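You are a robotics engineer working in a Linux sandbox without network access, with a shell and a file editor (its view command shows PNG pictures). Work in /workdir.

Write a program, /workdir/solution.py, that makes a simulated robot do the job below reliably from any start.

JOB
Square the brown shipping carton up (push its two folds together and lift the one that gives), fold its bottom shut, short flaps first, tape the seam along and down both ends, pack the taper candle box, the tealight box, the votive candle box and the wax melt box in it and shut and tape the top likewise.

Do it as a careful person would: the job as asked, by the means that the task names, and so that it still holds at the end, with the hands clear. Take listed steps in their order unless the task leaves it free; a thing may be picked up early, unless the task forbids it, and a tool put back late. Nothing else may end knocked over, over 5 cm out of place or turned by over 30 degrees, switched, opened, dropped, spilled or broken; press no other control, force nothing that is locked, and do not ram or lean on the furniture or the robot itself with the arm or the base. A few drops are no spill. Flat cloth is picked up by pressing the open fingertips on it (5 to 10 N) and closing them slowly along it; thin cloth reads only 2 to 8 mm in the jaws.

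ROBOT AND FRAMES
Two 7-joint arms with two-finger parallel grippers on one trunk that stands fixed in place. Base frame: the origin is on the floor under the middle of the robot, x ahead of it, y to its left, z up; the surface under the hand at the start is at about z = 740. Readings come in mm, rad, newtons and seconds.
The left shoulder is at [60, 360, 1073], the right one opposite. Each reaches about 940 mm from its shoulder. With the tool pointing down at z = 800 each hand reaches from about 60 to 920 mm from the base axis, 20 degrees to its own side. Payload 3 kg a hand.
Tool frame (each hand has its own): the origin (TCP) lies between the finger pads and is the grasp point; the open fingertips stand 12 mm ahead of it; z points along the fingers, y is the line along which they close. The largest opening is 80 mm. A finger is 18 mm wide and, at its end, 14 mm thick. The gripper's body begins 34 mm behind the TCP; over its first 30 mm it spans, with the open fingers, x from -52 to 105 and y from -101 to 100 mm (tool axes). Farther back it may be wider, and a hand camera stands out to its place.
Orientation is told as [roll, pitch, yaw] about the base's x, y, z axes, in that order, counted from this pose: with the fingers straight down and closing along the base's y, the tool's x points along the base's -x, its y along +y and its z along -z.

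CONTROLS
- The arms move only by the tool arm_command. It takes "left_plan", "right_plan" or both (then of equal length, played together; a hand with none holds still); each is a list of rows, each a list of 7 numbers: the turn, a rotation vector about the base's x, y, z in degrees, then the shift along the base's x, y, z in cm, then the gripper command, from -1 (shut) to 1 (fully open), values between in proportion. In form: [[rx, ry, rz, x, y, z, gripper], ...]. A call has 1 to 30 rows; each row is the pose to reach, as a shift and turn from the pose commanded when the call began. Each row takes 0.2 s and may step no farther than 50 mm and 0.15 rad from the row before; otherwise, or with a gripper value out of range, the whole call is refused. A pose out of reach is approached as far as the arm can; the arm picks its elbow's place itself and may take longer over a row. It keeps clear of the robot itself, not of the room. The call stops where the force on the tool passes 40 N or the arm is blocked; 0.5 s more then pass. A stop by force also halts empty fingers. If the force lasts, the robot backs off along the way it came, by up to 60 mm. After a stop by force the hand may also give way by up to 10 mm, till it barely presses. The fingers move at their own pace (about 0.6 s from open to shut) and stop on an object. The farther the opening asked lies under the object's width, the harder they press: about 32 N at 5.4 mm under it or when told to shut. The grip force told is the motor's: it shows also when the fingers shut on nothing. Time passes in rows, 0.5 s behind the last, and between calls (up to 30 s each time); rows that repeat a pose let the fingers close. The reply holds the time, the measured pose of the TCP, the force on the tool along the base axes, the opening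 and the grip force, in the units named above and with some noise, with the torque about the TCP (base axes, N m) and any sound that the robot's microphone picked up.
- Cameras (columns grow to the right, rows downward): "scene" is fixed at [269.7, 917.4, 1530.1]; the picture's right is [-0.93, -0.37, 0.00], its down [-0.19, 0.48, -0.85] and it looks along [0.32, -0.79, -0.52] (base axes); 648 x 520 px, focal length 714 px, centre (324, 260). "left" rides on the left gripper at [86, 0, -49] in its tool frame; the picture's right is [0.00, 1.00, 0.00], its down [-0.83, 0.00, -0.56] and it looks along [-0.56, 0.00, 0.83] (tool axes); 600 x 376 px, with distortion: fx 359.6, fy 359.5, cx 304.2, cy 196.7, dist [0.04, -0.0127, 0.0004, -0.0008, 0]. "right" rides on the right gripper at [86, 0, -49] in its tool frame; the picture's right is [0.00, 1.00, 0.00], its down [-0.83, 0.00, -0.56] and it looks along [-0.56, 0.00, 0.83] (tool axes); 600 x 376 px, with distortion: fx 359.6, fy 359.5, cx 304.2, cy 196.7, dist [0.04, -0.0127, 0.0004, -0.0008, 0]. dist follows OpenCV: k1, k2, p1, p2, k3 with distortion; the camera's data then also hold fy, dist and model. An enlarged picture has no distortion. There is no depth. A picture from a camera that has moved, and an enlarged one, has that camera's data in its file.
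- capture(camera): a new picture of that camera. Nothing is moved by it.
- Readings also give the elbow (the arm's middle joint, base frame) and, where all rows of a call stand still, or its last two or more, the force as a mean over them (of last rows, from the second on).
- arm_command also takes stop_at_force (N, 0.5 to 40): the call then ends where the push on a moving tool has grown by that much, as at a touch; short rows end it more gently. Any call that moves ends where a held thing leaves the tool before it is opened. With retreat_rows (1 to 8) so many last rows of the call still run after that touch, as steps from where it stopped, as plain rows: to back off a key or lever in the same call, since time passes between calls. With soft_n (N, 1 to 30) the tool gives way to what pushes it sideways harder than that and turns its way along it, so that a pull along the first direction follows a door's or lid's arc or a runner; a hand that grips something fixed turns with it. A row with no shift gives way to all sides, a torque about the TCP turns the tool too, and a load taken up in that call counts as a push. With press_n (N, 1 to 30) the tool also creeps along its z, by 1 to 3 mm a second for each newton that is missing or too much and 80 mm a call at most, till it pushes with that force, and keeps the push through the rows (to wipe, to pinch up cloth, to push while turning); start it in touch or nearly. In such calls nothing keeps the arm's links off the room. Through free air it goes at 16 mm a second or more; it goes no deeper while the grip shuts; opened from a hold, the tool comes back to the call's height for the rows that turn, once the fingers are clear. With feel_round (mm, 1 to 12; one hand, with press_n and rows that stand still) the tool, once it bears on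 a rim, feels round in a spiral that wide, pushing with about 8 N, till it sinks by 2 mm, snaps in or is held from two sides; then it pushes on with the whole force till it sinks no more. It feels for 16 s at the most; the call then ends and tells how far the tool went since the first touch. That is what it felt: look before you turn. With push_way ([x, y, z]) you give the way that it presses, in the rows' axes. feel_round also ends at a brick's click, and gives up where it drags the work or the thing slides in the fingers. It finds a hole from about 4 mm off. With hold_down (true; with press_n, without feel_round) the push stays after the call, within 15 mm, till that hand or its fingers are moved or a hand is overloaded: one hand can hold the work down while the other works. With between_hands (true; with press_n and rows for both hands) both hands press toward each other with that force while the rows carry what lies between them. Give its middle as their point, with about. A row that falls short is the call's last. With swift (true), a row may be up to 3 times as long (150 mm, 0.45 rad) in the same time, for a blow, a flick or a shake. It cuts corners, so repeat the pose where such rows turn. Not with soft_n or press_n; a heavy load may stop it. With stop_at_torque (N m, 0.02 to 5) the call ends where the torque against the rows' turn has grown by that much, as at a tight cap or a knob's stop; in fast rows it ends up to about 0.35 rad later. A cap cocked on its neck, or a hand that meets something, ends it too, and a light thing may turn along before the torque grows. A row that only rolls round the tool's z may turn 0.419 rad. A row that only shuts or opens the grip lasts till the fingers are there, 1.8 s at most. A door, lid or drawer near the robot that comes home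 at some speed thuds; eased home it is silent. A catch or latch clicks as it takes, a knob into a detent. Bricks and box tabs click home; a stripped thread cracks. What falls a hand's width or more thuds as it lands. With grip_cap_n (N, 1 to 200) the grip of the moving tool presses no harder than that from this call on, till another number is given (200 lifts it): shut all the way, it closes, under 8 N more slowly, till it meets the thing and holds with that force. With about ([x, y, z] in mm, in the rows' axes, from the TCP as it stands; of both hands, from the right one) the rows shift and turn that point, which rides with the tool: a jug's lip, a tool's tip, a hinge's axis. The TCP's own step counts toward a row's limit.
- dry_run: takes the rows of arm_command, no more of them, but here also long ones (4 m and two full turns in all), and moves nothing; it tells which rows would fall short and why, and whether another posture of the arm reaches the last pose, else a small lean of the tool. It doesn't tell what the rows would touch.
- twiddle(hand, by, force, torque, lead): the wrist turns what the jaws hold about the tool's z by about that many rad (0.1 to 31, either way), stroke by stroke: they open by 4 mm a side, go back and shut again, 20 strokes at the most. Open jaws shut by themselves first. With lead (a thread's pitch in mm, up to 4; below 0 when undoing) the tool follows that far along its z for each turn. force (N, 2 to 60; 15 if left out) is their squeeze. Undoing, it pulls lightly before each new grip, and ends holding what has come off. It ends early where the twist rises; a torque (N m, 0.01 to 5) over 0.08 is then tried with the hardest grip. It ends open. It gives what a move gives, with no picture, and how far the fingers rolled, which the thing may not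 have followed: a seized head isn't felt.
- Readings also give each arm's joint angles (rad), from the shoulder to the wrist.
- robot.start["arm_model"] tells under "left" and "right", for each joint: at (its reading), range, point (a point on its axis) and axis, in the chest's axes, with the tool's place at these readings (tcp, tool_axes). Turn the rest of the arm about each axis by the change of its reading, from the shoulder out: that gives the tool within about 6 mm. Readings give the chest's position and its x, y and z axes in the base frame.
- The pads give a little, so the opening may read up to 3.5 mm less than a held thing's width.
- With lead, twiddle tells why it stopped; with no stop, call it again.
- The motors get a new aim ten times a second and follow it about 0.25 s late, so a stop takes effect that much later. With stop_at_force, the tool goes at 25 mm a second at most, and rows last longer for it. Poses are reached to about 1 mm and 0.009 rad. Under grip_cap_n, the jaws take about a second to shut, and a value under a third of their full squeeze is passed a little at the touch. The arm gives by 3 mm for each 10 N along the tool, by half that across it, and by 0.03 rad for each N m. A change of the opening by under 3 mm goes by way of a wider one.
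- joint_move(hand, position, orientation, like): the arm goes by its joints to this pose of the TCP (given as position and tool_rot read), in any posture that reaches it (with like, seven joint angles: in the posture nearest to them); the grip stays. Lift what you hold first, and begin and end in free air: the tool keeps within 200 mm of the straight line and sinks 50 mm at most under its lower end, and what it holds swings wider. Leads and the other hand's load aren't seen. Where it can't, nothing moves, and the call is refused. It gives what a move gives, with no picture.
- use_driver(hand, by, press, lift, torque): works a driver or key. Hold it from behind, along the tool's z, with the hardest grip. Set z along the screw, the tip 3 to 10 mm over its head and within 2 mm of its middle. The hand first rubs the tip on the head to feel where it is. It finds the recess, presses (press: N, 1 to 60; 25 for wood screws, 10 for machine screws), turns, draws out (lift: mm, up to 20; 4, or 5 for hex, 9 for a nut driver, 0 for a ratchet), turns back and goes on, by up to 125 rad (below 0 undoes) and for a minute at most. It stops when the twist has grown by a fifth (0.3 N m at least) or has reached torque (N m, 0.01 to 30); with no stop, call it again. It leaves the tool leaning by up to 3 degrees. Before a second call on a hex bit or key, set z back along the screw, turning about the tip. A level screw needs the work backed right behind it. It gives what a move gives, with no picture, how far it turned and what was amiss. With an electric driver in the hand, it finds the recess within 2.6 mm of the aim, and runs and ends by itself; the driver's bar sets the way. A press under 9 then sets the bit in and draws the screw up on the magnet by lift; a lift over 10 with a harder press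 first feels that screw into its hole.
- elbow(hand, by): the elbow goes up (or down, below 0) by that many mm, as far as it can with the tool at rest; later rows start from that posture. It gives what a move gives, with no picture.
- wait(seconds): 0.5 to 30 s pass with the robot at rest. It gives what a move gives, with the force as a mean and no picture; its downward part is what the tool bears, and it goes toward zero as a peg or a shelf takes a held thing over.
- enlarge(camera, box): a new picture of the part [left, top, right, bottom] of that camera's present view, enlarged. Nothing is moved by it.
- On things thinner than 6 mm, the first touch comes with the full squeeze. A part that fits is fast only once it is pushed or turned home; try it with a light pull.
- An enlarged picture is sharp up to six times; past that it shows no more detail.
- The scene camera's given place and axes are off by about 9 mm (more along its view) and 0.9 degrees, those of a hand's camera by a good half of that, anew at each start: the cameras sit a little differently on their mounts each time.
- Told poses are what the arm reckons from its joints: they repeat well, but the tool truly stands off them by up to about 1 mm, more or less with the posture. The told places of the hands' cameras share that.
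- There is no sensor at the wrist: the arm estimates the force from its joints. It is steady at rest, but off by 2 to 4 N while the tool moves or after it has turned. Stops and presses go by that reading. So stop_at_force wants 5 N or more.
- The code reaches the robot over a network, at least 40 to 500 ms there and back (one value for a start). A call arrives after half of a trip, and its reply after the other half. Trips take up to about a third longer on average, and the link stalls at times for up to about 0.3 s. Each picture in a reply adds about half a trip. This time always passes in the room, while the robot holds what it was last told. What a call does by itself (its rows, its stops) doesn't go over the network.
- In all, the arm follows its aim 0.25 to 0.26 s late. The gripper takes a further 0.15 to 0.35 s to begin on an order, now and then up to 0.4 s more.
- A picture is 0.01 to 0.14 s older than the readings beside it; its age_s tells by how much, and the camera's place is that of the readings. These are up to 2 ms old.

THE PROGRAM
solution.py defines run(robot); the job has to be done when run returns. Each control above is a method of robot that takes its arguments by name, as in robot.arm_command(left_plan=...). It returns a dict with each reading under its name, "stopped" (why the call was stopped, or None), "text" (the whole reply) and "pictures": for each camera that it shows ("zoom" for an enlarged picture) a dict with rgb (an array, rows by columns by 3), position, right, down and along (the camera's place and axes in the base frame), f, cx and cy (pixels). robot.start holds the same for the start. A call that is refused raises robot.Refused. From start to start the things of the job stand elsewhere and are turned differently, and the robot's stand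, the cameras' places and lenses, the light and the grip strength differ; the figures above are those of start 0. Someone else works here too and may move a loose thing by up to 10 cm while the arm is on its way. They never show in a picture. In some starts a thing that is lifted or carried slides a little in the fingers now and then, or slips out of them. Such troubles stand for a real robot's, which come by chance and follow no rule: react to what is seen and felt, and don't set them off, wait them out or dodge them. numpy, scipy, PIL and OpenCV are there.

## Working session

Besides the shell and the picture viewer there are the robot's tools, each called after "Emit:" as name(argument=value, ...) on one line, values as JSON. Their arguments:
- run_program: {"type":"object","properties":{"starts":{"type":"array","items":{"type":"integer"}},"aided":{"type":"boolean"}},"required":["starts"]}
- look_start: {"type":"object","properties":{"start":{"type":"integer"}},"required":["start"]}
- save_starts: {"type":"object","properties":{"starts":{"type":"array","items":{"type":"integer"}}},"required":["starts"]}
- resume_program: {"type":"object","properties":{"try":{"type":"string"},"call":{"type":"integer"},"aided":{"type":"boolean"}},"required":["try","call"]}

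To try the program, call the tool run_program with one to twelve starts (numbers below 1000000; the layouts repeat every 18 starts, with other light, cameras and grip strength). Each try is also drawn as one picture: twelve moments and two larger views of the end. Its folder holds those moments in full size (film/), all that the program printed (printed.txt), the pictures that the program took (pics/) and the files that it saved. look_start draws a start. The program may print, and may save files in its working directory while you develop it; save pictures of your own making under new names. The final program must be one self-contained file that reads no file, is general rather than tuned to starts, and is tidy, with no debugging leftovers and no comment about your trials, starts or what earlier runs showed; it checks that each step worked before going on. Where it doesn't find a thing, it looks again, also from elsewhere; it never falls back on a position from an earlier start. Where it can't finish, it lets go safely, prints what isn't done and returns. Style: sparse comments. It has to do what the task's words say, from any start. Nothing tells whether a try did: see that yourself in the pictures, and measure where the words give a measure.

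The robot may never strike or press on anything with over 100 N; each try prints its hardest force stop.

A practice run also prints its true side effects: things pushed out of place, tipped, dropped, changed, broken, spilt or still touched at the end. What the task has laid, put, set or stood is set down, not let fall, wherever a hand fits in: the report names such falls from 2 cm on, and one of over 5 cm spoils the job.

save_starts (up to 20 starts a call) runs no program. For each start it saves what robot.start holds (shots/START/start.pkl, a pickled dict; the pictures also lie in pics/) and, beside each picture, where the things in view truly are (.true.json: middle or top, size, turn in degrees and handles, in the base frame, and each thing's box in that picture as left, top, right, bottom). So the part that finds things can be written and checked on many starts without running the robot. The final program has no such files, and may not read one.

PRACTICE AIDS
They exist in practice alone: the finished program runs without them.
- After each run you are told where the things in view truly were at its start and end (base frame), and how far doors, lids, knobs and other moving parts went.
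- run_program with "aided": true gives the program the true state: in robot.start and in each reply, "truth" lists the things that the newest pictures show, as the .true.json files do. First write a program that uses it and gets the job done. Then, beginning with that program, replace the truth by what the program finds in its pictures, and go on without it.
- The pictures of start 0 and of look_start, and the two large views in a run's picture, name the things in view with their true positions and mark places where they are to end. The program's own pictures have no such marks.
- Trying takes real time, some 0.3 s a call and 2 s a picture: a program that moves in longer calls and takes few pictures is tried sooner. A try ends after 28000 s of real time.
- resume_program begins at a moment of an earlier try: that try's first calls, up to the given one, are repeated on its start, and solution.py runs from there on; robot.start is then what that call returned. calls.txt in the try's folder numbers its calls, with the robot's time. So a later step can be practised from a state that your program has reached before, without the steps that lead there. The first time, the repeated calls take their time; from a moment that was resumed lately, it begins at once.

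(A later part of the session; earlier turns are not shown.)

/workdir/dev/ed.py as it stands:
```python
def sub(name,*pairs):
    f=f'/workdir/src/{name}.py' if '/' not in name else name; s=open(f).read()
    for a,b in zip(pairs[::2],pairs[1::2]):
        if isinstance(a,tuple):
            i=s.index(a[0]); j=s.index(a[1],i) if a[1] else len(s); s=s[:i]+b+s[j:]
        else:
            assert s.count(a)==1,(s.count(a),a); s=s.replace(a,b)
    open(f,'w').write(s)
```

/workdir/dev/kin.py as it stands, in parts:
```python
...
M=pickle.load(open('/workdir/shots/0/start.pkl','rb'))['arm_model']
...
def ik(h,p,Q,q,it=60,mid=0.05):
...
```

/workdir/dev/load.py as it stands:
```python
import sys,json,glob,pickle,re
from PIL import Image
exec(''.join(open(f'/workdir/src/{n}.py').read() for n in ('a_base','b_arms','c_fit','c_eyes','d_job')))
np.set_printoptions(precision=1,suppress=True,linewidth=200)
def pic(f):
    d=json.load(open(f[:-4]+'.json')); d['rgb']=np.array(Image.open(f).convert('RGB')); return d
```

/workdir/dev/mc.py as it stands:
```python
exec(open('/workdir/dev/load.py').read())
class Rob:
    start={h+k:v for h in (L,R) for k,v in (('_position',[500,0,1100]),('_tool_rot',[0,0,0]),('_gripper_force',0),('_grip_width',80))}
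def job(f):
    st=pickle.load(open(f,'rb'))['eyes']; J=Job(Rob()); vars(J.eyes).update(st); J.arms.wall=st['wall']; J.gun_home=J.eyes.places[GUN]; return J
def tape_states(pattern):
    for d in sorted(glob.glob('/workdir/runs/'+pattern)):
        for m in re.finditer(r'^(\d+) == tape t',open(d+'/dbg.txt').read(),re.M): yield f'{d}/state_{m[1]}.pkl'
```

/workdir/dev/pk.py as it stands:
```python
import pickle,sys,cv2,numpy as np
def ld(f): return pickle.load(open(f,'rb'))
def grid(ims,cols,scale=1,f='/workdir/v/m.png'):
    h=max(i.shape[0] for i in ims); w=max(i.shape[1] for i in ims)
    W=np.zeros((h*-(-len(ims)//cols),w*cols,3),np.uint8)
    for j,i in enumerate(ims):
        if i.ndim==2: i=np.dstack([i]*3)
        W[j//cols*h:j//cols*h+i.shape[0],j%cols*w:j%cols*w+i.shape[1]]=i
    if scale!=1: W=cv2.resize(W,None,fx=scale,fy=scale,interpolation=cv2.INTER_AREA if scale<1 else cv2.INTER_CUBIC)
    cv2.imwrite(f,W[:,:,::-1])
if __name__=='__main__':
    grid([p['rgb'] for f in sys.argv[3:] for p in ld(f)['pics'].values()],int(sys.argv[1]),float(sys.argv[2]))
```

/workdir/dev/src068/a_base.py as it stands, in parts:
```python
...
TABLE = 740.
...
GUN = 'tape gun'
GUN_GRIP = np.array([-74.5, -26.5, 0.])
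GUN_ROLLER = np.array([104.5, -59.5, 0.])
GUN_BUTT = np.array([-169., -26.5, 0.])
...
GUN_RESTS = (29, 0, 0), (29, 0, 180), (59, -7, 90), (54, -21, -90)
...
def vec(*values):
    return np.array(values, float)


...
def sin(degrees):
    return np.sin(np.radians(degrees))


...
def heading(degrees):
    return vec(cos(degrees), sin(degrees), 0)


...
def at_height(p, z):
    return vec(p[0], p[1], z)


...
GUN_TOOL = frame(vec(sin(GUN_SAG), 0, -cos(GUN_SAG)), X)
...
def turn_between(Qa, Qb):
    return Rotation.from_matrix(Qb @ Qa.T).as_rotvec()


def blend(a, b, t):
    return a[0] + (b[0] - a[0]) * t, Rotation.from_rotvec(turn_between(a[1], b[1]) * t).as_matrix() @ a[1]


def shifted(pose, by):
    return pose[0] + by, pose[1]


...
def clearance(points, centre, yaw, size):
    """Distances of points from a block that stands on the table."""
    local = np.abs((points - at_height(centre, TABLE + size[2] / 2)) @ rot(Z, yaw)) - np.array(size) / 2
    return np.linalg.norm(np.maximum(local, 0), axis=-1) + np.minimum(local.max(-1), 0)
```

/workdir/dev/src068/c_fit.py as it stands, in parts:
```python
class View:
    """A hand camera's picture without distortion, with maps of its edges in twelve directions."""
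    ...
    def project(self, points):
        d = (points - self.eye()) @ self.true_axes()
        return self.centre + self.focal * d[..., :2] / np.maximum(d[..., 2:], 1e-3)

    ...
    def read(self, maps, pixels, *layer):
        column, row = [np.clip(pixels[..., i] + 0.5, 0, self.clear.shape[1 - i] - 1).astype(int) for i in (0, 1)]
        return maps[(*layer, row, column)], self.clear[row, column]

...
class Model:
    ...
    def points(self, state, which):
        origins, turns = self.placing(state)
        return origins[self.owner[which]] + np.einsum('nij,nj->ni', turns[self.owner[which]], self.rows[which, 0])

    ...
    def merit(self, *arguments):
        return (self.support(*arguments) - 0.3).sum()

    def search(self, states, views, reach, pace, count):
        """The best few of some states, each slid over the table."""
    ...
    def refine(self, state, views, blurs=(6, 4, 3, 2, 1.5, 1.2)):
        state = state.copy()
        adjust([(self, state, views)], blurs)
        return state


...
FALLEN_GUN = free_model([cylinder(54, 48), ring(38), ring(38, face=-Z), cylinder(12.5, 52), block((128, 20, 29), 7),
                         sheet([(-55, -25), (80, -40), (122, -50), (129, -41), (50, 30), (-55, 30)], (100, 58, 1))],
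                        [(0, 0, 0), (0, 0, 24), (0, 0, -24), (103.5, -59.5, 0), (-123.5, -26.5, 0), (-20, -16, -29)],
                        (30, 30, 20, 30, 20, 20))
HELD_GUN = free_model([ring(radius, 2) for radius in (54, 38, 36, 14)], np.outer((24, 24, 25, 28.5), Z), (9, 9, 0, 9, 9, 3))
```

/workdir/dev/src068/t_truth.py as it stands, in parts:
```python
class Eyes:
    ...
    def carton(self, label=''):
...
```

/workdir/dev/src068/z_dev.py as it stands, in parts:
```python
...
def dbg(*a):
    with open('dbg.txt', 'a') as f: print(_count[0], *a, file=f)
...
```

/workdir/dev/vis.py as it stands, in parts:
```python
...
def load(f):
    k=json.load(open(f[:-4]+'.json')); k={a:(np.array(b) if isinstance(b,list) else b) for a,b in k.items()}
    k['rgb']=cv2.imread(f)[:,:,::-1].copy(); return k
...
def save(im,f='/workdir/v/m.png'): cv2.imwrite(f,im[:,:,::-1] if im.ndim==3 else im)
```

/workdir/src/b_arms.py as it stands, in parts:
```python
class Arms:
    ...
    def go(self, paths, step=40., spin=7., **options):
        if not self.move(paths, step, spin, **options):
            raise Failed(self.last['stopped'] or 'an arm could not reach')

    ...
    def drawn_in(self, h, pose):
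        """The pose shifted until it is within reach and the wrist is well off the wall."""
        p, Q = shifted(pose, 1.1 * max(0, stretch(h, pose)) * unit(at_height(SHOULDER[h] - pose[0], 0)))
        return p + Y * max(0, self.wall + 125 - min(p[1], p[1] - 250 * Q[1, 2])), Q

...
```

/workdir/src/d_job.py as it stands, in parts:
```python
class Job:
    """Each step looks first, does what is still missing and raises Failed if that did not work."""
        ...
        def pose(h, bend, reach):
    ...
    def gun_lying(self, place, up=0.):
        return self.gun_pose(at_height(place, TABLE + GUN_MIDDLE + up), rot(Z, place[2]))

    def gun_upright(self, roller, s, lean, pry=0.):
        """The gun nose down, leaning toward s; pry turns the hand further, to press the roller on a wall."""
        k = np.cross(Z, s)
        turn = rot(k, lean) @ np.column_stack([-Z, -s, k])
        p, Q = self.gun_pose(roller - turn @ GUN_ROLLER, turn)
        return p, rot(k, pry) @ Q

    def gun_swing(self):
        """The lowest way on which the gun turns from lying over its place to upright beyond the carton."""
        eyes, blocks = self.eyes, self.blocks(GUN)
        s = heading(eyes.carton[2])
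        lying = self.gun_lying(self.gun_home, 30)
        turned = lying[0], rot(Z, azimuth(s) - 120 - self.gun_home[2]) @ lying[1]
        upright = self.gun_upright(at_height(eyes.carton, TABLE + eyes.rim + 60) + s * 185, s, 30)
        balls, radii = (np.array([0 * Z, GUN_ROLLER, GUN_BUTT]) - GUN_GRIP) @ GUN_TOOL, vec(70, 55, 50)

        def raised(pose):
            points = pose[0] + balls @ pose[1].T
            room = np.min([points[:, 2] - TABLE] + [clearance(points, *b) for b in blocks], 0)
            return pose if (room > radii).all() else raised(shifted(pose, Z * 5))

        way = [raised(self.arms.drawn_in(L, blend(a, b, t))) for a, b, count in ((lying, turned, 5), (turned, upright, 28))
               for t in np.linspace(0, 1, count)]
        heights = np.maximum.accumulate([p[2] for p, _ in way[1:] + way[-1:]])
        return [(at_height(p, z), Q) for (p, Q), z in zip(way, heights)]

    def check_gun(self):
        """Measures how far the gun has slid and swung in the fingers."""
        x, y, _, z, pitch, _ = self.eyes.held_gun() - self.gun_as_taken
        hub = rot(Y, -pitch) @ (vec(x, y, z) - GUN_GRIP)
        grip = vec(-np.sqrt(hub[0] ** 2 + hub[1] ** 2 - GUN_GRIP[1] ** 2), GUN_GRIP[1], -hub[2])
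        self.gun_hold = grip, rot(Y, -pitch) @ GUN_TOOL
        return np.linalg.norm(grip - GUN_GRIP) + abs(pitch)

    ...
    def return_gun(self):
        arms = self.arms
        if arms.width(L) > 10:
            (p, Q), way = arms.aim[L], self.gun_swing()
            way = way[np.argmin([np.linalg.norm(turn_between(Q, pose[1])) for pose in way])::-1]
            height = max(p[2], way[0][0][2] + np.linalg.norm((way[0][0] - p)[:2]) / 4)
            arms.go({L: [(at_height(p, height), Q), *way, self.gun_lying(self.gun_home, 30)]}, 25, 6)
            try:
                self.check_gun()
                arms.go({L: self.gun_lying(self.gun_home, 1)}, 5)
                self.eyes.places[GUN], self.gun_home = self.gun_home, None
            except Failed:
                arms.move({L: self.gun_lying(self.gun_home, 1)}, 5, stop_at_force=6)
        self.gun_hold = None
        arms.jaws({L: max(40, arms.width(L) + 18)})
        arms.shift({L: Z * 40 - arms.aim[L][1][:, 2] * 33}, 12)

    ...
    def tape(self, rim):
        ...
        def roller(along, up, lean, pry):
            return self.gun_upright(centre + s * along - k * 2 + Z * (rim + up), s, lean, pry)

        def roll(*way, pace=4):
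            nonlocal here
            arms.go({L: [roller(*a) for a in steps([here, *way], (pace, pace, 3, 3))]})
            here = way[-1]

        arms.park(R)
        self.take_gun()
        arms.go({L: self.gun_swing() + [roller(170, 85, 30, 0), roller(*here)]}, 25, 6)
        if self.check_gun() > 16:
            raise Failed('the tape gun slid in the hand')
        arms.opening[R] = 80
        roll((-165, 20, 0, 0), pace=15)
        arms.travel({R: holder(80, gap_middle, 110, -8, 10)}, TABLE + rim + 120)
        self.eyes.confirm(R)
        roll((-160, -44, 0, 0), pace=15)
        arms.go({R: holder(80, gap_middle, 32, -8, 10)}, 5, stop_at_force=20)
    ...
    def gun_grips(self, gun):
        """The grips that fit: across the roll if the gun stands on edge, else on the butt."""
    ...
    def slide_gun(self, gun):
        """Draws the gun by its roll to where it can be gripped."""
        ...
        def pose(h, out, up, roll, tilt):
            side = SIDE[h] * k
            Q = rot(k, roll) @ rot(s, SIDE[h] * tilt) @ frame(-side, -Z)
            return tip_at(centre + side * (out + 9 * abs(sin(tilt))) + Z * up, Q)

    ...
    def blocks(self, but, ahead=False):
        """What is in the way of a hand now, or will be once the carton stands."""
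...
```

```bash
cd /workdir && cat > dev/map.py <<'E'
exec(open('/workdir/dev/mc.py').read())
from multiprocessing import Pool
Job.draw=lambda s,h,n,t,w:(h,w)
def cell(a):
    f,x,y=a; J=job(f); e=J.eyes; rng=np.random.default_rng(x*1000+y+5000); ok=n=0
    for i in range(6):
        z,*sl=GUN_RESTS[i%2]; g=vec(x,y,rng.uniform(-180,180),TABLE+z,*sl)
        if not all(clearance(FALLEN_GUN.points(g,slice(None)),*b).min()>0 for b in J.blocks(GUN)): continue
        n+=1
        try:
            for _ in range(3):
                e.places[GUN]=g[:3].copy()
                if J.gun_grips(g): ok+=1; break
                g[:3]+=J.slide_gun(g)[1][-1]
        except Failed: pass
    return f'{ok}/{n}'
for f in sys.argv[1:]:
    J=job(f); print(f,J.eyes.carton,J.eyes.rim,J.eyes.edge,[p[:2] for p in J.eyes.places.values()])
    xs,ys=range(550,1001,75),range(550,-251,-100)
    with Pool() as p: r=p.map(cell,[(f,x,y) for x in xs for y in ys])
    print('    ',*[f'{y:4d}' for y in ys])
    for i,x in enumerate(xs): print(f'{x:4d}',*[f'{v:>4}' for v in r[i*len(ys):(i+1)*len(ys)]])
E
nproc; time OMP_NUM_THREADS=1 python3 dev/map.py runs/069_start144/state_161.pkl runs/067_start128/state_165.pkl; python3 dev/pk.py 6 0.42 $(for s in 124 125 126 127 128 129 131 133 135 137 138 139; do ls runs/067_start$s/look_*survey.pkl | head -1; done)
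```

```text
2
runs/069_start144/state_161.pkl [524.4  50.9  21.   89.7  44.2  86.3  34.8  87.3] 187.0 442 [array([ 552.6, -374.9]), array([ 853.1, -371.9]), array([ 798.2, -226. ]), array([ 712. , -389.3]), array([903.4, 141.8])]
      550  450  350  250  150   50  -50 -150 -250
 550  6/6  6/6  5/5  3/3  0/0  0/0  0/0  2/5  1/4
 625  6/6  6/6  6/6  4/4  0/0  0/0  0/0  0/3  0/2
 700  6/6  6/6  6/6  2/2  3/3  0/0  0/4  0/4  0/2
 775  6/6  6/6  6/6  6/6  5/5  0/5  0/6  0/0  0/0
 850  6/6  6/6  6/6  6/6  3/6  1/6  0/6  0/0  0/0
 925  6/6  6/6  6/6  6/6  0/6  0/6  0/6  0/3  0/2
1000  1/6  1/6  1/6  2/6  0/6  0/6  0/6  0/6  0/5
runs/067_start128/state_165.pkl [493.1  33.3  20.7  89.6  44.4  86.1  38.3  86. ] 187.0 342 [array([ 435.3, -341.9]), array([ 582.8, -303. ]), array([ 837.6, -134.4]), array([ 703.3, -439.9]), array([769.1, 187.1])]
      550  450  350  250  150   50  -50 -150 -250
 550  6/6  6/6  6/6  4/4  0/0  0/0  0/0  2/3  0/0
 625  6/6  6/6  6/6  5/5  0/0  0/0  0/0  0/3  0/0
 700  6/6  6/6  6/6  5/5  3/3  2/2  0/4  0/2  0/4
 775  6/6  6/6  6/6  6/6  6/6  4/4  0/4  0/0  0/5
 850  6/6  6/6  6/6  6/6  6/6  1/6  0/0  0/0  0/4
 925  6/6  6/6  6/6  6/6  6/6  0/6  0/4  0/0  0/5
1000  1/6  1/6  1/6  2/6  0/6  1/6  0/6  0/6  0/6
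real	0m17.655s
user	0m33.613s
sys	0m0.104s
```

View /workdir/v/m.png

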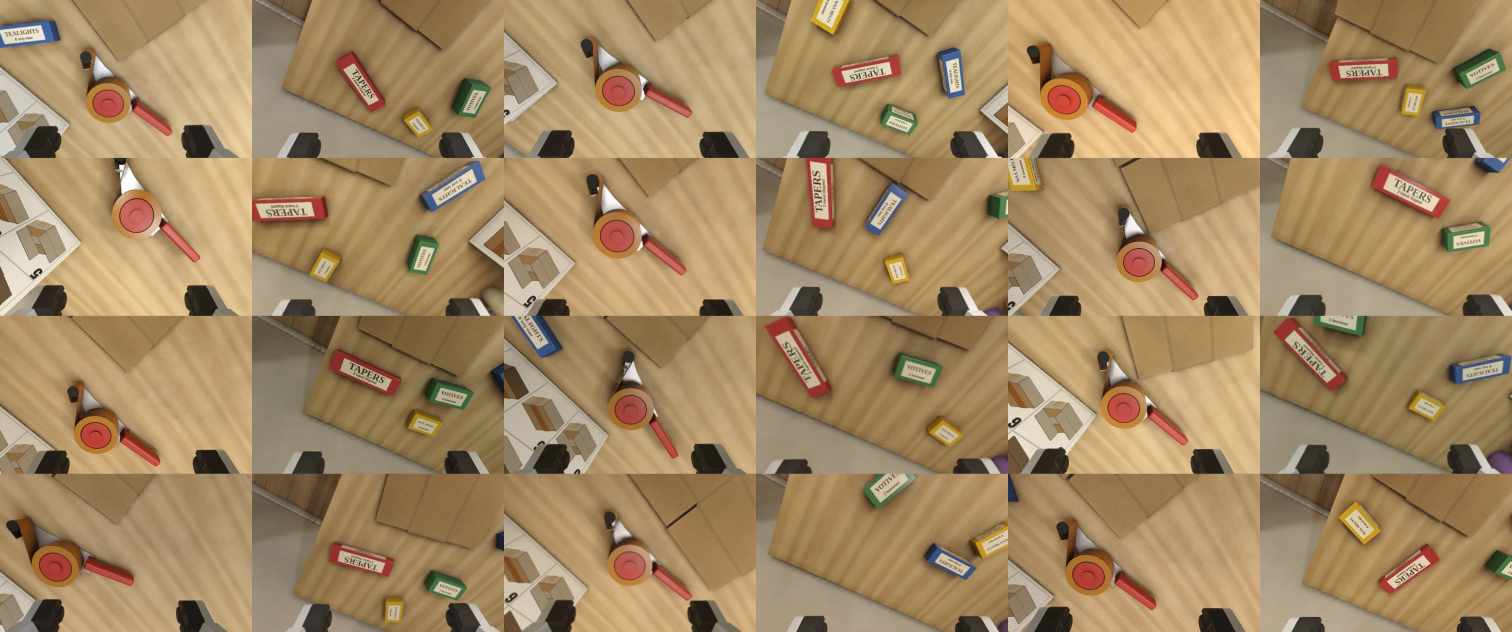

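```bash
cd /workdir && cat dev/sw2.py | head -60; cat dev/kin.py | head -50; ./lg 069 140 518 545 l; for s in 125 127 128 139; do n=$(grep -m1 "heard: rip" runs/067_start$s/dbg.txt | cut -d' ' -f1); ./lg 067 $s $((n-20)) $((n+1)) l | sed -n '1,2p;$p' ; done
```

```text
import sys,pickle,glob,types; sys.path.insert(0,'/workdir')
from solution import *
np.set_printoptions(precision=0,suppress=True,linewidth=200)
def job_from(f):
    d=pickle.load(open(f,'rb')); st=pickle.load(open(sorted(glob.glob('/workdir/shots/*/start.pkl'))[0],'rb'))
    j=Job(types.SimpleNamespace(start=st)); vars(j.eyes).update(d['eyes']); j.arms.wall=d['eyes']['wall']; return j,d
if __name__=='__main__':
  for f in sys.argv[1:]:
    j,d=job_from(f); j.gun_home=j.eyes.places[GUN]; e=j.eyes; m=STANDING_CARTON[e.rim]; o,T=m.placing(e.carton)
    s=heading(e.carton[2]); c=at_height(e.carton,TABLE+e.rim)
    way=j.gun_swing()+[j.gun_upright(c+s*170+Z*85,s,30),j.gun_upright(c-s*160+Z*90,s,0)]
    way=[blend(a,b,t) for a,b in zip(way,way[1:]) for t in np.linspace(0,1,2+int(np.linalg.norm(a[0]-b[0])/20))[1:]]
    parts={'roll':np.array([heading(a)*54+Z*z for a in range(0,360,10) for z in(-28,0,28)]),'roller':np.array([GUN_ROLLER+heading(a)*13+Z*z for a in range(0,360,30) for z in(-29,0,29)]),'butt':np.array([GUN_BUTT-X*18])}
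    parts={k:(v-GUN_GRIP)@GUN_TOOL for k,v in parts.items()}
    parts['hand']=np.array([(x,y,z) for x in(-24,24) for y in(-104,-60,60,104) for z in(-30,-95)]+[(109,y,-35) for y in (-20,20)])
    print(f)
    for k,v in parts.items():
        out=[]
        for p,Q in way:
            loc=np.abs(((p+v@Q.T)-o[:,None])@T)-m.halves[:,None]
            out.append(np.linalg.norm(np.maximum(loc,0),axis=2).min())
        print(k,int(min(out)),np.argmin(out),len(out),end='; ')
    print(np.array([p[2] for p,_ in way[::4]]))
import pickle, numpy as np
exec(open('/workdir/dev/lib0.py').read())
M=pickle.load(open('/workdir/shots/0/start.pkl','rb'))['arm_model']
def rod(a,t):
    K=np.array([[0,-a[2],a[1]],[a[2],0,-a[0]],[-a[1],a[0],0]]); return np.eye(3)+np.sin(t)*K+(1-np.cos(t))*K@K
def fk(h,q):
    m=M[h]; Q=np.eye(3); t=A(0,0,1073); P=[];AX=[]
    for i in range(7):
        a=unit(m['axis'][i]); p=np.array(m['point'][i]); P.append(Q@p+t); AX.append(Q@a)
        S=rod(a,q[i]-m['at'][i]); t=t+Q@(p-S@p); Q=Q@S
    return Q@np.array(m['tcp'])+t,Q@np.array(m['tool_axes']).T,np.array(P),np.array(AX)
def ik(h,p,Q,q,it=60,mid=0.05):
    q=np.array(q,float); rg=np.array(M[h]['range'])
    for k in range(it):
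        t,S,P,AX=fk(h,q); e=np.r_[(p-t)/300,Rot.from_matrix(Q@S.T).as_rotvec()]
        J=np.vstack([np.cross(AX,t-P).T/300,AX.T]); Ji=J.T@np.linalg.inv(J@J.T+1e-3*np.eye(6))
        x=(q-rg.mean(1))/(rg[:,1]-rg[:,0])*2
        dq=Ji@e-(mid if k<it*0.7 else 0)*(np.eye(7)-Ji@J)@(x**5); q=np.clip(q+dq*min(1,0.3/max(1e-9,abs(dq).max())),rg[:,0],rg[:,1])
    return q,np.linalg.norm(e)
518 l [814 328 770] [-0 0.47 1.88] [-3.5 2.2 4.5] [0.01 1.02 -0.06 1.31 0.73 0.8 1.36] [373 360 1167] 22.0
521 l [813 328 798] [-0 0.48 1.89] [-3.3 2.5 -3.6] [0.02 0.96 -0.06 1.35 0.72 0.82 1.37] [366 360 1187] 22.0
524 l [756 192 1076] [-0.88 -0.18 0.12] [-1.5 1.6 -3.7] [-0.26 0.43 0.41 1.68 0.88 0.92 -0.39] [262 379 1329] 22.0
525 l [311 -40 1111] [-0.01 -1.04 -1.22] [-0.5 2.9 -5.7] [0.11 -0.8 0.9 2.7 1.96 0.65 -1.64] [-137 316 1330] 22.0
528 l [306 -42 1041] [-0.01 -1.04 -1.22] [-1.3 3 -4.6] [0 -0.72 1.07 2.73 2.23 0.66 -1.89] [-119 289 1337] 22.0
530 l [307 -42 1041] [-0 -1.04 -1.22] [-1 2.9 -4.7] [0 -0.72 1.07 2.73 2.23 0.66 -1.89] [-119 288 1337] 22.0
538 l [311 -41 977] [-0 -1.04 -1.22] [-2.3 2.3 -4.5] [-0.2 -0.64 1.3 2.73 2.45 0.74 -2.11] [-92 248 1339] 22.0
543 l [334 -34 1012] [0.29 -1.03 -1.48] [-6.6 1 -8.2] [-0.18 -0.72 1.23 2.72 2.38 0.7 -2.14] [-110 249 1329] 24.8
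544 l [331 -34 1013] [0 -1.05 -1.23] [0.5 3.2 -5.6] [-0.15 -0.65 1.16 2.72 2.3 0.73 -2.03] [-93 261 1344] 22.0
545 l [356 -24 1045] [0 -1.05 -1.23] [-2.7 1.8 -4.4] [-0.14 -0.65 1.04 2.7 2.15 0.74 -1.95] [-88 267 1349] 22.0
190 l [729 204 1131] [-0.73 0.09 0.47] [-1.5 -1.4 -4.2] [-0 0.24 0.12 1.75 0.79 0.94 0.2] [214 351 1361] 21.9
191 l [377 -16 1192] [-0.21 -1.08 -1] [-4.3 2.6 -2.8] [0.21 -0.65 0.56 2.57 1.66 0.65 -1.5] [-83 346 1366] 21.9
211 l [328 -36 1098] [0 -1.1 -1.19] [-4 3.3 -3.3] [0.17 -0.65 0.83 2.68 2.11 0.54 -1.87] [-96 326 1358] 22.0
205 l [681 145 1166] [-0.86 -0.14 0.13] [1.3 0.3 -3.7] [0.12 0.12 0.06 1.85 0.96 0.99 -0.24] [177 341 1377] 21.9
206 l [271 -57 1196] [0.01 -1.09 -1.3] [-0.2 -3.5 -1.9] [0.51 -0.76 0.6 2.64 1.66 0.46 -1.44] [-109 401 1349] 21.9
225 l [292 -52 1099] [0.01 -1.09 -1.3] [0.1 -3.3 -2.3] [0.36 -0.61 0.73 2.69 2.09 0.5 -1.91] [-83 356 1367] 21.9
186 l [727 175 1166] [-0.86 -0.14 0.21] [2.5 -1.9 -3.4] [0.01 0.22 0.12 1.73 0.93 0.97 -0.19] [208 348 1364] 21.8
187 l [314 -36 1196] [0.01 -1.09 -1.22] [4.9 2.8 -3.1] [0.34 -0.77 0.63 2.63 1.67 0.52 -1.46] [-119 373 1346] 21.8
206 l [336 -27 1099] [0.09 -1.1 -1.28] [2.9 0.5 -3.4] [0.21 -0.63 0.76 2.68 2.1 0.53 -1.95] [-86 334 1364] 22.3
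204 l [782 189 1174] [-0.88 -0.21 0.19] [0.8 -2 -6] [-0.18 0.39 0.33 1.51 0.84 0.97 -0.2] [254 368 1336] 22.0
205 l [348 -19 1196] [-0.01 -1.09 -1.18] [5.1 1.1 -4.6] [0.06 -0.86 0.72 2.62 1.72 0.74 -1.47] [-142 318 1326] 22.0
224 l [368 -10 1099] [0 -1.1 -1.19] [4.7 1.5 -4.2] [-0.04 -0.7 0.87 2.69 2.04 0.72 -1.84] [-102 291 1348] 22.0
```

```bash
cd /workdir && cat > /tmp/j.py <<'E'
import sys; sys.path.insert(0,'/workdir/dev')
import kin
exec(open('/workdir/dev/mc.py').read())
np.set_printoptions(precision=2)
print(np.array(kin.M[L]['range']).T)
for f in [f for s in ('067_start125','067_start127','067_start137','067_start126','069_start140') for f in tape_states(s)]:
    J=job(f); e=J.eyes; s=heading(e.carton[2]); c=at_height(e.carton,TABLE+e.rim)
    goal=J.gun_upright(c-s*160+Z*90,s,0)
    try: way=J.gun_swing(goal)+[goal]
    except TypeError: way=J.gun_swing()+[J.gun_upright(c+s*170+Z*85,s,30),goal]
    n=int(re.search(r'state_(\d+)',f)[1]); rows=[l for l in open(f.rsplit('/',1)[0]+'/log.txt') if l.split()[1]=='l' and int(l.split()[0])>n and float(l.split()[-1])<30]
    P=[[np.array(json.loads(x)) for x in re.findall(r'\[.*?\]',l)] for l in rows]
    q=P[3][3]; real=next(p[3] for p in P if p[0][0]<420)
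    fine=[blend(a,b,t) for a,b in zip(way,way[1:]) for t in np.linspace(0,1,2+int(np.linalg.norm(a[0]-b[0])/25))[1:]]
    Qs=[]
    for p,Q in fine: q,err=kin.ik(L,p,Q,q,6,0); Qs.append(q)
    print(f[14:],len(fine),'sim',q,'real',real,'\n     min',np.min(Qs,0),'max',np.max(Qs,0),np.array([p[2] for p,_ in fine[::6]]).round().astype(int))
E
python3 /tmp/j.py | grep -v min; python3 - <<'E'
exec(open('dev/ed.py').read())
s=open('src/d_job.py').read()
old=s[s.index('    def gun_swing(self):'):s.index('    def check_gun')]
sub('d_job', old, '''    def gun_swing(self, goal):
        """The lowest way of the gun from over its place to a pose. It is turned over the free side of the table."""
        blocks = self.blocks(GUN)
        lying, aside = self.gun_lying(self.gun_home, 30), self.gun_lying(vec(700, 400, -100), 30)
        turned = aside[0], goal[1]
        balls, radii = (np.array([0 * Z, GUN_ROLLER, GUN_BUTT]) - GUN_GRIP) @ GUN_TOOL, vec(70, 55, 50)

        def raised(pose):
            points = pose[0] + balls @ pose[1].T
            room = np.min([points[:, 2] - TABLE] + [clearance(points, *b) for b in blocks], 0)
            return pose if (room > radii).all() else raised(shifted(pose, Z * 5))

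        way = [raised(self.arms.drawn_in(L, blend(a, b, t)))
               for a, b, count in ((lying, aside, 12), (aside, turned, 25), (turned, goal, 25)) for t in np.linspace(0, 1, count)]
        heights, index = vec(*(p[2] for p, _ in way)), np.arange(len(way))
        return [(at_height(p, (heights - 30 * np.maximum(index - i, 0)).max()), Q) for i, (p, Q) in enumerate(way)]

''',
'''            (p, Q), way = arms.aim[L], self.gun_swing()
            way = way[np.argmin([np.linalg.norm(turn_between(Q, pose[1])) for pose in way])::-1]
            height = max(p[2], way[0][0][2] + np.linalg.norm((way[0][0] - p)[:2]) / 4)
            arms.go({L: [(at_height(p, height), Q), *way, self.gun_lying(self.gun_home, 30)]}, 25, 6)
''','''            arms.go({L: self.gun_swing(arms.aim[L])[::-1] + [self.gun_lying(self.gun_home, 30)]}, 30, 6)
''',
"arms.go({L: self.gun_swing() + [roller(170, 85, 30, 0), roller(*here)]}, 25, 6)",
"arms.go({L: self.gun_swing(roller(*here)) + [roller(*here)]}, 30, 6)")
E
python3 /tmp/j.py
```

```text
[[-2.86 -1.73 -2.86  0.1  -2.86 -0.58 -3.65]
 [ 2.86  1.73  2.86  3.04  2.86  3.12  2.08]]
067_start125/state_169.pkl 58 sim [ 0.29 -0.81  0.7   2.62  1.7   0.53 -1.41] real [ 0.21 -0.65  0.56  2.57  1.66  0.65 -1.5 ] 
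067_start125/state_494.pkl 55 sim [ 0.23 -0.68  0.83  2.66  2.08  0.48 -1.79] real [ 0.26 -0.65  0.81  2.65  2.09  0.46 -1.81] 
067_start127/state_184.pkl 59 sim [ 0.48 -0.77  0.61  2.64  1.66  0.48 -1.43] real [ 0.51 -0.76  0.6   2.64  1.66  0.46 -1.44] 
067_start127/state_532.pkl 55 sim [ 0.41 -0.67  0.73  2.7   2.05  0.47 -1.81] real [ 0.44 -0.65  0.71  2.69  2.05  0.45 -1.82] 
067_start137/state_184.pkl 57 sim [ 0.03 -0.87  0.74  2.62  1.73  0.77 -1.48] real [ 0.02 -0.7   0.64  2.56  1.67  0.78 -1.53] 
067_start137/state_508.pkl 55 sim [-0.05 -0.76  0.9   2.68  2.    0.75 -1.76] real [ 0.   -0.71  0.86  2.66  2.01  0.7  -1.79] 
067_start126/state_157.pkl 57 sim [-0.   -0.92  0.75  2.64  1.74  0.8  -1.46] real [ 0.04 -0.88  0.73  2.63  1.72  0.75 -1.46] 
067_start126/state_456.pkl 54 sim [-0.04 -0.81  0.88  2.71  2.    0.76 -1.73] real [ 0.04 -0.74  0.82  2.7   1.98  0.7  -1.76] 
069_start140/state_187.pkl 56 sim [ 0.04 -1.03  0.8   2.67  1.77  0.84 -1.38] real [ 0.09 -0.99  0.78  2.67  1.8   0.78 -1.43] 
069_start140/state_503.pkl 54 sim [ 0.08 -0.84  0.92  2.72  2.04  0.69 -1.68] real [ 0.11 -0.8   0.9   2.7   1.96  0.65 -1.64] 
[[-2.86 -1.73 -2.86  0.1  -2.86 -0.58 -3.65]
 [ 2.86  1.73  2.86  3.04  2.86  3.12  2.08]]
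067_start125/state_169.pkl 87 sim [-0.17 -1.24  0.92  2.65  1.87  1.04 -1.29] real [ 0.21 -0.65  0.56  2.57  1.66  0.65 -1.5 ] 
     min [-0.76 -1.24 -0.12  1.64  0.59  0.67 -2.36] max [0.09 0.75 0.92 2.65 1.87 1.31 1.28] [ 814  814  814  864  929  974  979  979  979 1056 1146 1222 1237 1237 1238]
067_start125/state_494.pkl 87 sim [-0.09 -1.05  1.07  2.72  2.09  0.84 -1.54] real [ 0.26 -0.65  0.81  2.65  2.09  0.46 -1.81] 
     min [-0.76 -1.07 -0.12  1.64  0.59  0.67 -2.4 ] max [0.09 0.75 1.07 2.75 2.09 1.18 1.28] [ 814  814  814  864  929  974  979  979  979  979 1051 1134 1149 1150 1150]
067_start127/state_184.pkl 87 sim [-0.08 -1.25  0.9   2.67  1.86  1.07 -1.3 ] real [ 0.51 -0.76  0.6   2.64  1.66  0.46 -1.44] 
     min [-0.7  -1.25 -0.17  1.64  0.62  0.71 -2.4 ] max [0.11 0.75 0.9  2.67 1.86 1.33 1.03] [ 814  814  814  864  929  974  979  979  979 1009 1099 1189 1237 1237 1237]
067_start127/state_532.pkl 87 sim [-0.   -1.1   1.04  2.76  2.08  0.91 -1.53] real [ 0.44 -0.65  0.71  2.69  2.05  0.45 -1.82] 
     min [-0.72 -1.12 -0.15  1.64  0.61  0.7  -2.42] max [0.1  0.75 1.04 2.8  2.08 1.29 1.03] [ 814  814  814  864  929  974  979  979  979  979 1012 1102 1149 1150 1150]
067_start137/state_184.pkl 98 sim [-0.3  -1.18  0.89  2.64  1.87  1.14 -1.39] real [ 0.02 -0.7   0.64  2.56  1.67  0.78 -1.53] 
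     min [-0.86 -1.18 -0.07  1.29  0.55  0.7  -2.34] max [0.19 0.98 0.89 2.64 1.87 1.38 1.67] [ 814  814  814  814  814  874  939  979  979  979  987 1071 1161 1230 1238 1240 1218]
067_start137/state_508.pkl 83 sim [-0.24 -0.98  1.03  2.7   2.05  0.96 -1.65] real [ 0.   -0.71  0.86  2.66  2.01  0.7  -1.79] 
     min [-0.85 -1.01 -0.07  1.28  0.55  0.71 -2.39] max [0.19 0.99 1.03 2.7  2.05 1.24 1.67] [ 814  814  814  814  814  874  939  979  979  979 1021 1111 1145 1149]
067_start126/state_157.pkl 85 sim [-0.3  -1.21  0.88  2.66  1.87  1.15 -1.38] real [ 0.04 -0.88  0.73  2.63  1.72  0.75 -1.46] 
     min [-0.87 -1.21 -0.06  0.94  0.55  0.7  -2.33] max [0.1  1.16 0.88 2.66 1.87 1.38 1.52] [ 814  814  814  814  814  874  939  979  979  984 1074 1164 1227 1238 1196]
067_start126/state_456.pkl 81 sim [-0.22 -1.02  1.    2.74  2.05  0.97 -1.63] real [ 0.04 -0.74  0.82  2.7   1.98  0.7  -1.76] 
     min [-0.84 -1.05 -0.08  0.95  0.56  0.71 -2.39] max [0.11 1.16 1.   2.74 2.05 1.25 1.52] [ 814  814  814  814  814  874  939  979  979  979 1036 1126 1149 1150]
069_start140/state_187.pkl 87 sim [-0.27 -1.37  0.91  2.69  1.91  1.23 -1.28] real [ 0.09 -0.99  0.78  2.67  1.8   0.78 -1.43] 
     min [-0.95 -1.37 -0.02  1.4   0.52  0.7  -2.35] max [-0.05  0.9   0.91  2.69  1.91  1.48  1.35] [ 814  814  814  864  929  974  979  979  979 1051 1141 1222 1237 1238 1238]
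069_start140/state_503.pkl 87 sim [-0.11 -1.11  1.05  2.75  2.08  0.94 -1.53] real [ 0.11 -0.8   0.9   2.7   1.96  0.65 -1.64] 
     min [-0.82 -1.13 -0.09  1.4   0.57  0.73 -2.41] max [-0.    0.91  1.05  2.77  2.08  1.26  1.32] [ 814  814  814  864  929  974  979  979  979  979 1039 1129 1149 1150 1150]
```

```bash
cd /workdir && cat > /tmp/j.py <<'E'
import sys; sys.path.insert(0,'/workdir/dev')
import kin
exec(open('/workdir/dev/mc.py').read())
np.set_printoptions(precision=2)
for f in [f for s in ('067_start127','067_start126','069_start140') for f in tape_states(s)]:
    J=job(f); e=J.eyes; s=heading(e.carton[2]); c=at_height(e.carton,TABLE+e.rim)
    goal=J.gun_upright(c-s*160+Z*90,s,0)
    n=int(re.search(r'state_(\d+)',f)[1]); rows=[l for l in open(f.rsplit('/',1)[0]+'/log.txt') if l.split()[1]=='l' and int(l.split()[0])>n and float(l.split()[-1])<30]
    P=[[np.array(json.loads(x)) for x in re.findall(r'\[.*?\]',l)] for l in rows]
    print(f[14:],'real',next(p[3] for p in P if p[0][0]<420))
    for via in ((170,85,30),(60,130,30),(0,130,20),(0,130,0),(60,130,0)):
        way=J.gun_swing(J.gun_upright(c+s*via[0]+Z*via[1],s,via[2]))+[goal]; q=P[3][3]
        fine=[blend(a,b,t) for a,b in zip(way,way[1:]) for t in np.linspace(0,1,2+int(np.linalg.norm(a[0]-b[0])/30))[1:]]
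        for p,Q in fine: q,err=kin.ik(L,p,Q,q,6,0)
        print('   ',via,len(fine),q)
E
python3 /tmp/j.py
```

```text
067_start127/state_184.pkl real [ 0.51 -0.76  0.6   2.64  1.66  0.46 -1.44]
    (170, 85, 30) 78 [ 0.11 -1.04  0.83  2.66  1.78  0.84 -1.36]
    (60, 130, 30) 80 [ 0.05 -1.1   0.85  2.66  1.8   0.9  -1.35]
    (0, 130, 20) 77 [ 0.02 -1.13  0.86  2.66  1.81  0.93 -1.34]
    (0, 130, 0) 75 [ 0.03 -1.12  0.86  2.66  1.81  0.92 -1.34]
    (60, 130, 0) 77 [ 0.07 -1.08  0.84  2.66  1.79  0.87 -1.35]
067_start127/state_532.pkl real [ 0.44 -0.65  0.71  2.69  2.05  0.45 -1.82]
    (170, 85, 30) 77 [ 0.14 -0.9   0.95  2.73  2.05  0.71 -1.64]
    (60, 130, 30) 77 [ 0.11 -0.94  0.97  2.74  2.05  0.76 -1.61]
    (0, 130, 20) 74 [ 0.09 -0.97  0.99  2.74  2.06  0.79 -1.6 ]
    (0, 130, 0) 72 [ 0.1  -0.95  0.98  2.74  2.06  0.77 -1.61]
    (60, 130, 0) 74 [ 0.13 -0.91  0.95  2.74  2.05  0.73 -1.63]
067_start126/state_157.pkl real [ 0.04 -0.88  0.73  2.63  1.72  0.75 -1.46]
    (170, 85, 30) 79 [-0.14 -1.03  0.82  2.65  1.79  0.95 -1.43]
    (60, 130, 30) 80 [-0.18 -1.07  0.84  2.65  1.81  0.99 -1.42]
    (0, 130, 20) 77 [-0.21 -1.1   0.85  2.65  1.82  1.02 -1.41]
    (0, 130, 0) 75 [-0.2  -1.09  0.84  2.65  1.81  1.02 -1.41]
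    (60, 130, 0) 76 [-0.16 -1.06  0.83  2.65  1.8   0.97 -1.42]
067_start126/state_456.pkl real [ 0.04 -0.74  0.82  2.7   1.98  0.7  -1.76]
    (170, 85, 30) 78 [-0.09 -0.86  0.92  2.72  2.01  0.82 -1.71]
    (60, 130, 30) 77 [-0.12 -0.89  0.94  2.72  2.02  0.85 -1.69]
    (0, 130, 20) 74 [-0.13 -0.91  0.95  2.73  2.02  0.86 -1.68]
    (0, 130, 0) 72 [-0.12 -0.89  0.94  2.72  2.02  0.85 -1.69]
    (60, 130, 0) 74 [-0.09 -0.86  0.92  2.72  2.01  0.81 -1.71]
069_start140/state_187.pkl real [ 0.09 -0.99  0.78  2.67  1.8   0.78 -1.43]
    (170, 85, 30) 79 [-0.1  -1.17  0.86  2.68  1.82  1.   -1.34]
    (60, 130, 30) 80 [-0.14 -1.22  0.88  2.68  1.84  1.06 -1.33]
    (0, 130, 20) 77 [-0.17 -1.25  0.89  2.68  1.86  1.1  -1.32]
    (0, 130, 0) 75 [-0.17 -1.25  0.88  2.68  1.86  1.09 -1.32]
    (60, 130, 0) 77 [-0.13 -1.2   0.87  2.68  1.84  1.04 -1.33]
069_start140/state_503.pkl real [ 0.11 -0.8   0.9   2.7   1.96  0.65 -1.64]
    (170, 85, 30) 77 [ 0.02 -0.92  0.96  2.73  2.05  0.76 -1.64]
    (60, 130, 30) 77 [-0.01 -0.96  0.99  2.73  2.06  0.8  -1.61]
    (0, 130, 20) 74 [-0.03 -0.99  1.    2.74  2.06  0.83 -1.6 ]
    (0, 130, 0) 72 [-0.02 -0.97  0.99  2.74  2.06  0.81 -1.61]
    (60, 130, 0) 74 [ 0.01 -0.93  0.97  2.73  2.05  0.77 -1.63]
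```

```bash
cd /workdir && python3 - <<'E'
exec(open('dev/ed.py').read())
sub('d_job',"arms.go({L: self.gun_swing(roller(*here)) + [roller(*here)]}, 30, 6)","arms.go({L: self.gun_swing(roller(60, 130, 0, 0)) + [roller(*here)]}, 30, 6)")
import glob,re,numpy as np
np.set_printoptions(precision=0,suppress=True,linewidth=200)
# sideways offset of the roller implied by each measurement
for f in sorted(glob.glob('runs/06[5-79]_start*/dbg.txt')):
    out=[]
    for part in open(f).read().split('== tape t')[1:]:
        v=[np.array(m.split(),float) for m in re.findall(r'held_gun \[(.*?)\]',part)]
        out.append(' '.join(f'{a[3]-104.5*np.sin(np.radians(a[4])):3.0f}' for a in v[:7]))
    print(f[5:17],' | '.join(out))
E
```

```text
065_start100  -1  -2  -0  -0   6   5   1 |  -1  -1   0   0   3   2  -0
065_start101  -3  -2  -2  -2   2   1   0 |  -1  -1  -0   0   2   1  -1
065_start102  -2  -2  -2  -2   5   5  -5
065_start103  -2  -2  -1  -1   0 |  -1  -1   0   0   6   5   2 |  -2  -2  -1  -1   2   2   1
065_start104  -1  -1   0  -0   6   6   2 |  -3  -3  -1  -1   2   2   1
065_start105  -2  -2  -2  -2   6   5   1 |  -3  -2  -2  -2   2   2   1
065_start106  -3  -3  -3  -3   2   1   1 |  -1  -2  -2  -2   0   1   3
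065_start107  -3  -2  -2  -2   3   3   2 |  -3  -3  -2  -2   0  -1  -1
065_start108  -3  -3  -2  -3   3   3   3 |  -5  -4  -3  -3  -1   1  -2
065_start109  -2  -2  -1  -1   7   6   6 |  -3 |  -4  -3 |  -3  -3  -1  -2   7   7   1 |  -2  -2  -1  -1   3   2   1
065_start110  -2  -2  -1  -2   5   5   1 |  -4  -4  -3  -3  -1  -1  -1
065_start111  -3  -3  -2  -2   2   2   0 |  -3  -3  -3  -2  -0  -1   0
066_start112  -1  -1   0   0   7   6   5 |  -3  -2  -1  -1   2   3   0
066_start113  -3  -2  -1  -1  -3 |  -3  -3   0  -1   7   6   4 |  -3  -2  -2  -1   2   2   1
066_start114  -2  -2  -1  -1   4   4   3 |  -2  -2  -2  -1   1   1   0
066_start115  -2  -1  -1  -1   4   3   1
066_start116  -3  -3  -4  -2   4   4   2 |  -3  -4  -3  -3   0   0   0
066_start117  -2  -3  -2  -2   4   4   2 |  -2  -2  -1  -1   2   1   3
066_start118  -2  -2  -0  -0   3   3   1 |  -2  -2  -1  -1   1   1  -1
066_start119  -3  -3  -2  -2   4   4   1 |  -2  -2  -2  -2   1   0  -2
066_start120  -1  -1   0   0   5   5   4 |  -2  -2  -1  -1   2   2   1
066_start121  -4  -4  -2  -3   3   4  -0 |  -3  -4  -2  -3   3   3  -7 |  -2  -2  -1  -1   1   1   1
066_start122  -2  -2  -1  -2   4   3   0 |  -0  -0  -0   0   2   1   2
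066_start123  -2  -1  -2  -2   1   1   2 |  -3  -3  -3  -3  -1  -1  -3
067_start124  -2  -2  -0   1   6   6   3 |  -1  -1 -11   1  -3   3   3
067_start125  -1  -1   1   0   6   6  26 |  -0  -0   1   1   3   3   4
067_start126  -0  -1   1   1   6   6   3 |  -2  -1  -1  -1   2   2   2
067_start127  -1  -2  -1  -1   4   4   2 |  -1  -1  -1  -1   2   2   2
067_start128  -1  -2 -10  -0  13   5   7 |  -1  -0 -10  -8   0   1   4
067_start129  -2  -2  -1  -1   3   4   3 |  -5  -4  -3  -3  -1  -2  -4
067_start131  -1  -0  -0  -1   2   1   1 |  -3  -3  -3  -2  -1  -2  -0
067_start133  -3  -3  -2  -3   3   3   1 |  -2  -2  -2  -2   0   1  -7
067_start135  -2  -1 |  -2  -3  -9  -1   4   3   1 |  -3  -2  -2  -2   1   0   1
067_start137  -4  -4  -4  -5  -1   0   1 |  -0  -0  -1  -2   0  -0   1
067_start138  -3  -3  -2  -3   5   4   3 |  -3  -2  -2  -2   1  -0   1
067_start139  -4  -4  -2  -2   3   3   1 |  -3  -2  -2  -2   1   0   1
069_start140  -3   3  -3  -3   0  -0   4 |   4  -2  -2  -2   0  -1   1
069_start144  -3  -3 | 
```

```bash
cd /workdir && diff dev/src066/c_fit.py src/c_fit.py; diff dev/src066/c_eyes.py src/c_eyes.py | grep -n -i held; cat > dev/hg.py <<'E'
exec(open('/workdir/dev/load.py').read())
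def hview(f,shrink=3):
    k=pickle.load(open(f,'rb')); v=View(k['pics'][L],k['eyes']['mounts'][L],k['widths'][L],shrink); p,Q=k['poses'][L]
    v.place, v.axes = GUN_TOOL @ Q.T @ (v.place - p) + GUN_GRIP, GUN_TOOL @ Q.T @ v.axes
    return v
E
cat > /tmp/k.py <<'E'
exec(open('/workdir/dev/hg.py').read())
ims=[]
for f in ('069_start140/look_520','067_start128/look_189','067_start128/look_209','067_start128/look_519'):
    f=f'/workdir/runs/{f}_held_gun.pkl'; v=hview(f); big=hview(f,1)
    guesses = [vec(0, 0, 0, z, -0.77 * z, 0) for z in range(-24, 19, 3)]
    print(f[14:]); S=[]
    for g in HELD_GUN.search(guesses, [v], 24, 2, 4)+[np.zeros(6)]:
        st=HELD_GUN.refine(g, [v], (5, 4, 3, 3, 2, 2, 1.5, 1.5, 1, 1)); S.append(st)
        print('  ',g,st,*[round(HELD_GUN.merit(st,[v],b),1) for b in (1.5,1,.6)])
    for st in (max(S[:-1],key=lambda s:HELD_GUN.merit(s,[v])),S[-1]):
        im=big.rgb.copy()
        for p in big.project(HELD_GUN.points(st,slice(None))): cv2.circle(im,tuple(np.clip(p,-9,999).astype(int).tolist()),2,(0,255,255),-1)
        ims.append(im)
Image.fromarray(np.vstack([np.hstack(ims[i:i+2]) for i in range(0,8,2)])).resize((900,1128)).save('/workdir/v/m.png')
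E
python3 /tmp/k.py
```

```text
069_start140/look_520_held_gun.pkl
   [-10.   -4.    0.  -18.   13.9   0. ] [-0.7 -0.2  0.  -2.7  1.9  4. ] 55.1 42.8 23.2
   [-2.  -4.   0.  -6.   4.6  0. ] [ 0.9  0.2  0.   0.6 -1.8  4.5] 57.3 48.1 34.5
   [ 6.   0.   0.   6.  -4.6  0. ] [1.4 2.  0.  4.5 3.9 6.4] 41.5 32.1 20.5
   [  6.    4.    0.   18.  -13.9   0. ] [ 2.1  2.5  0.   6.3 -1.9  2.1] 35.9 24.7 8.4
   [0. 0. 0. 0. 0. 0.] [-0.2  0.1  0.  -1.3  0.6 -0.8] 67.8 65.9 60.4
067_start128/look_189_held_gun.pkl
   [-14.   -6.    0.  -24.   18.5   0. ] [-14.3  -4.6   0.  -17.2  25.2  -4.5] 38.3 20.7 -2.2
   [ -6.    2.    0.  -12.    9.2   0. ] [-1.9 -0.3  0.  -3.6  3.6 -0.1] 70.9 62.6 45.7
   [ 0. -4.  0.  0. -0.  0.] [ 1.9 -0.   0.   2.2 -5.   4.3] 63.5 51.7 32.1
   [ 6.  -4.   0.  12.  -9.2  0. ] [ 3.9 -1.9  0.   6.8 -8.2 -0.9] 35.5 24.9 10.0
   [0. 0. 0. 0. 0. 0.] [-0.  -0.2  0.  -0.9 -0.1 -0.5] 78.0 76.9 73.5
067_start128/look_209_held_gun.pkl
   [-14.   -6.    0.  -24.   18.5   0. ] [-13.6  -5.3   0.  -16.2  26.9  -6.1] 41.4 24.6 1.1
   [ -4.   -4.    0.  -12.    9.2   0. ] [ 2.8 -1.   0.   1.3 -1.5  2.9] 53.1 39.7 21.3
   [ 2. -4.  0.  0. -0.  0.] [ 3.7 -0.1  0.   4.1 -5.1  3.9] 60.3 49.7 33.1
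   [ 8.  -4.   0.  12.  -9.2  0. ] [ 5.3 -0.7  0.   7.4 -7.3 -0.2] 51.8 40.6 23.8
   [0. 0. 0. 0. 0. 0.] [ 2.6 -0.1  0.   2.2 -1.9 -0.6] 71.2 69.8 66.0
067_start128/look_519_held_gun.pkl
   [-14.   -6.    0.  -24.   18.5   0. ] [-14.1  -5.1   0.  -16.6  25.   -5.3] 43.3 25.3 1.2
   [ -4.   -4.    0.  -12.    9.2   0. ] [-1.2 -1.7  0.  -4.2  1.9 -3.5] 71.5 62.4 44.9
   [ 0. -4.  0.  0. -0.  0.] [ 1.7 -0.   0.   2.  -4.6  4.3] 63.7 51.8 31.7
   [ 8.  -4.   0.  12.  -9.2  0. ] [ 3.  -0.9  0.   5.  -5.2 -1.3] 47.2 38.1 25.2
   [0. 0. 0. 0. 0. 0.] [ 0.  -0.2  0.  -0.7 -0.1 -0.6] 76.9 75.8 72.6
```

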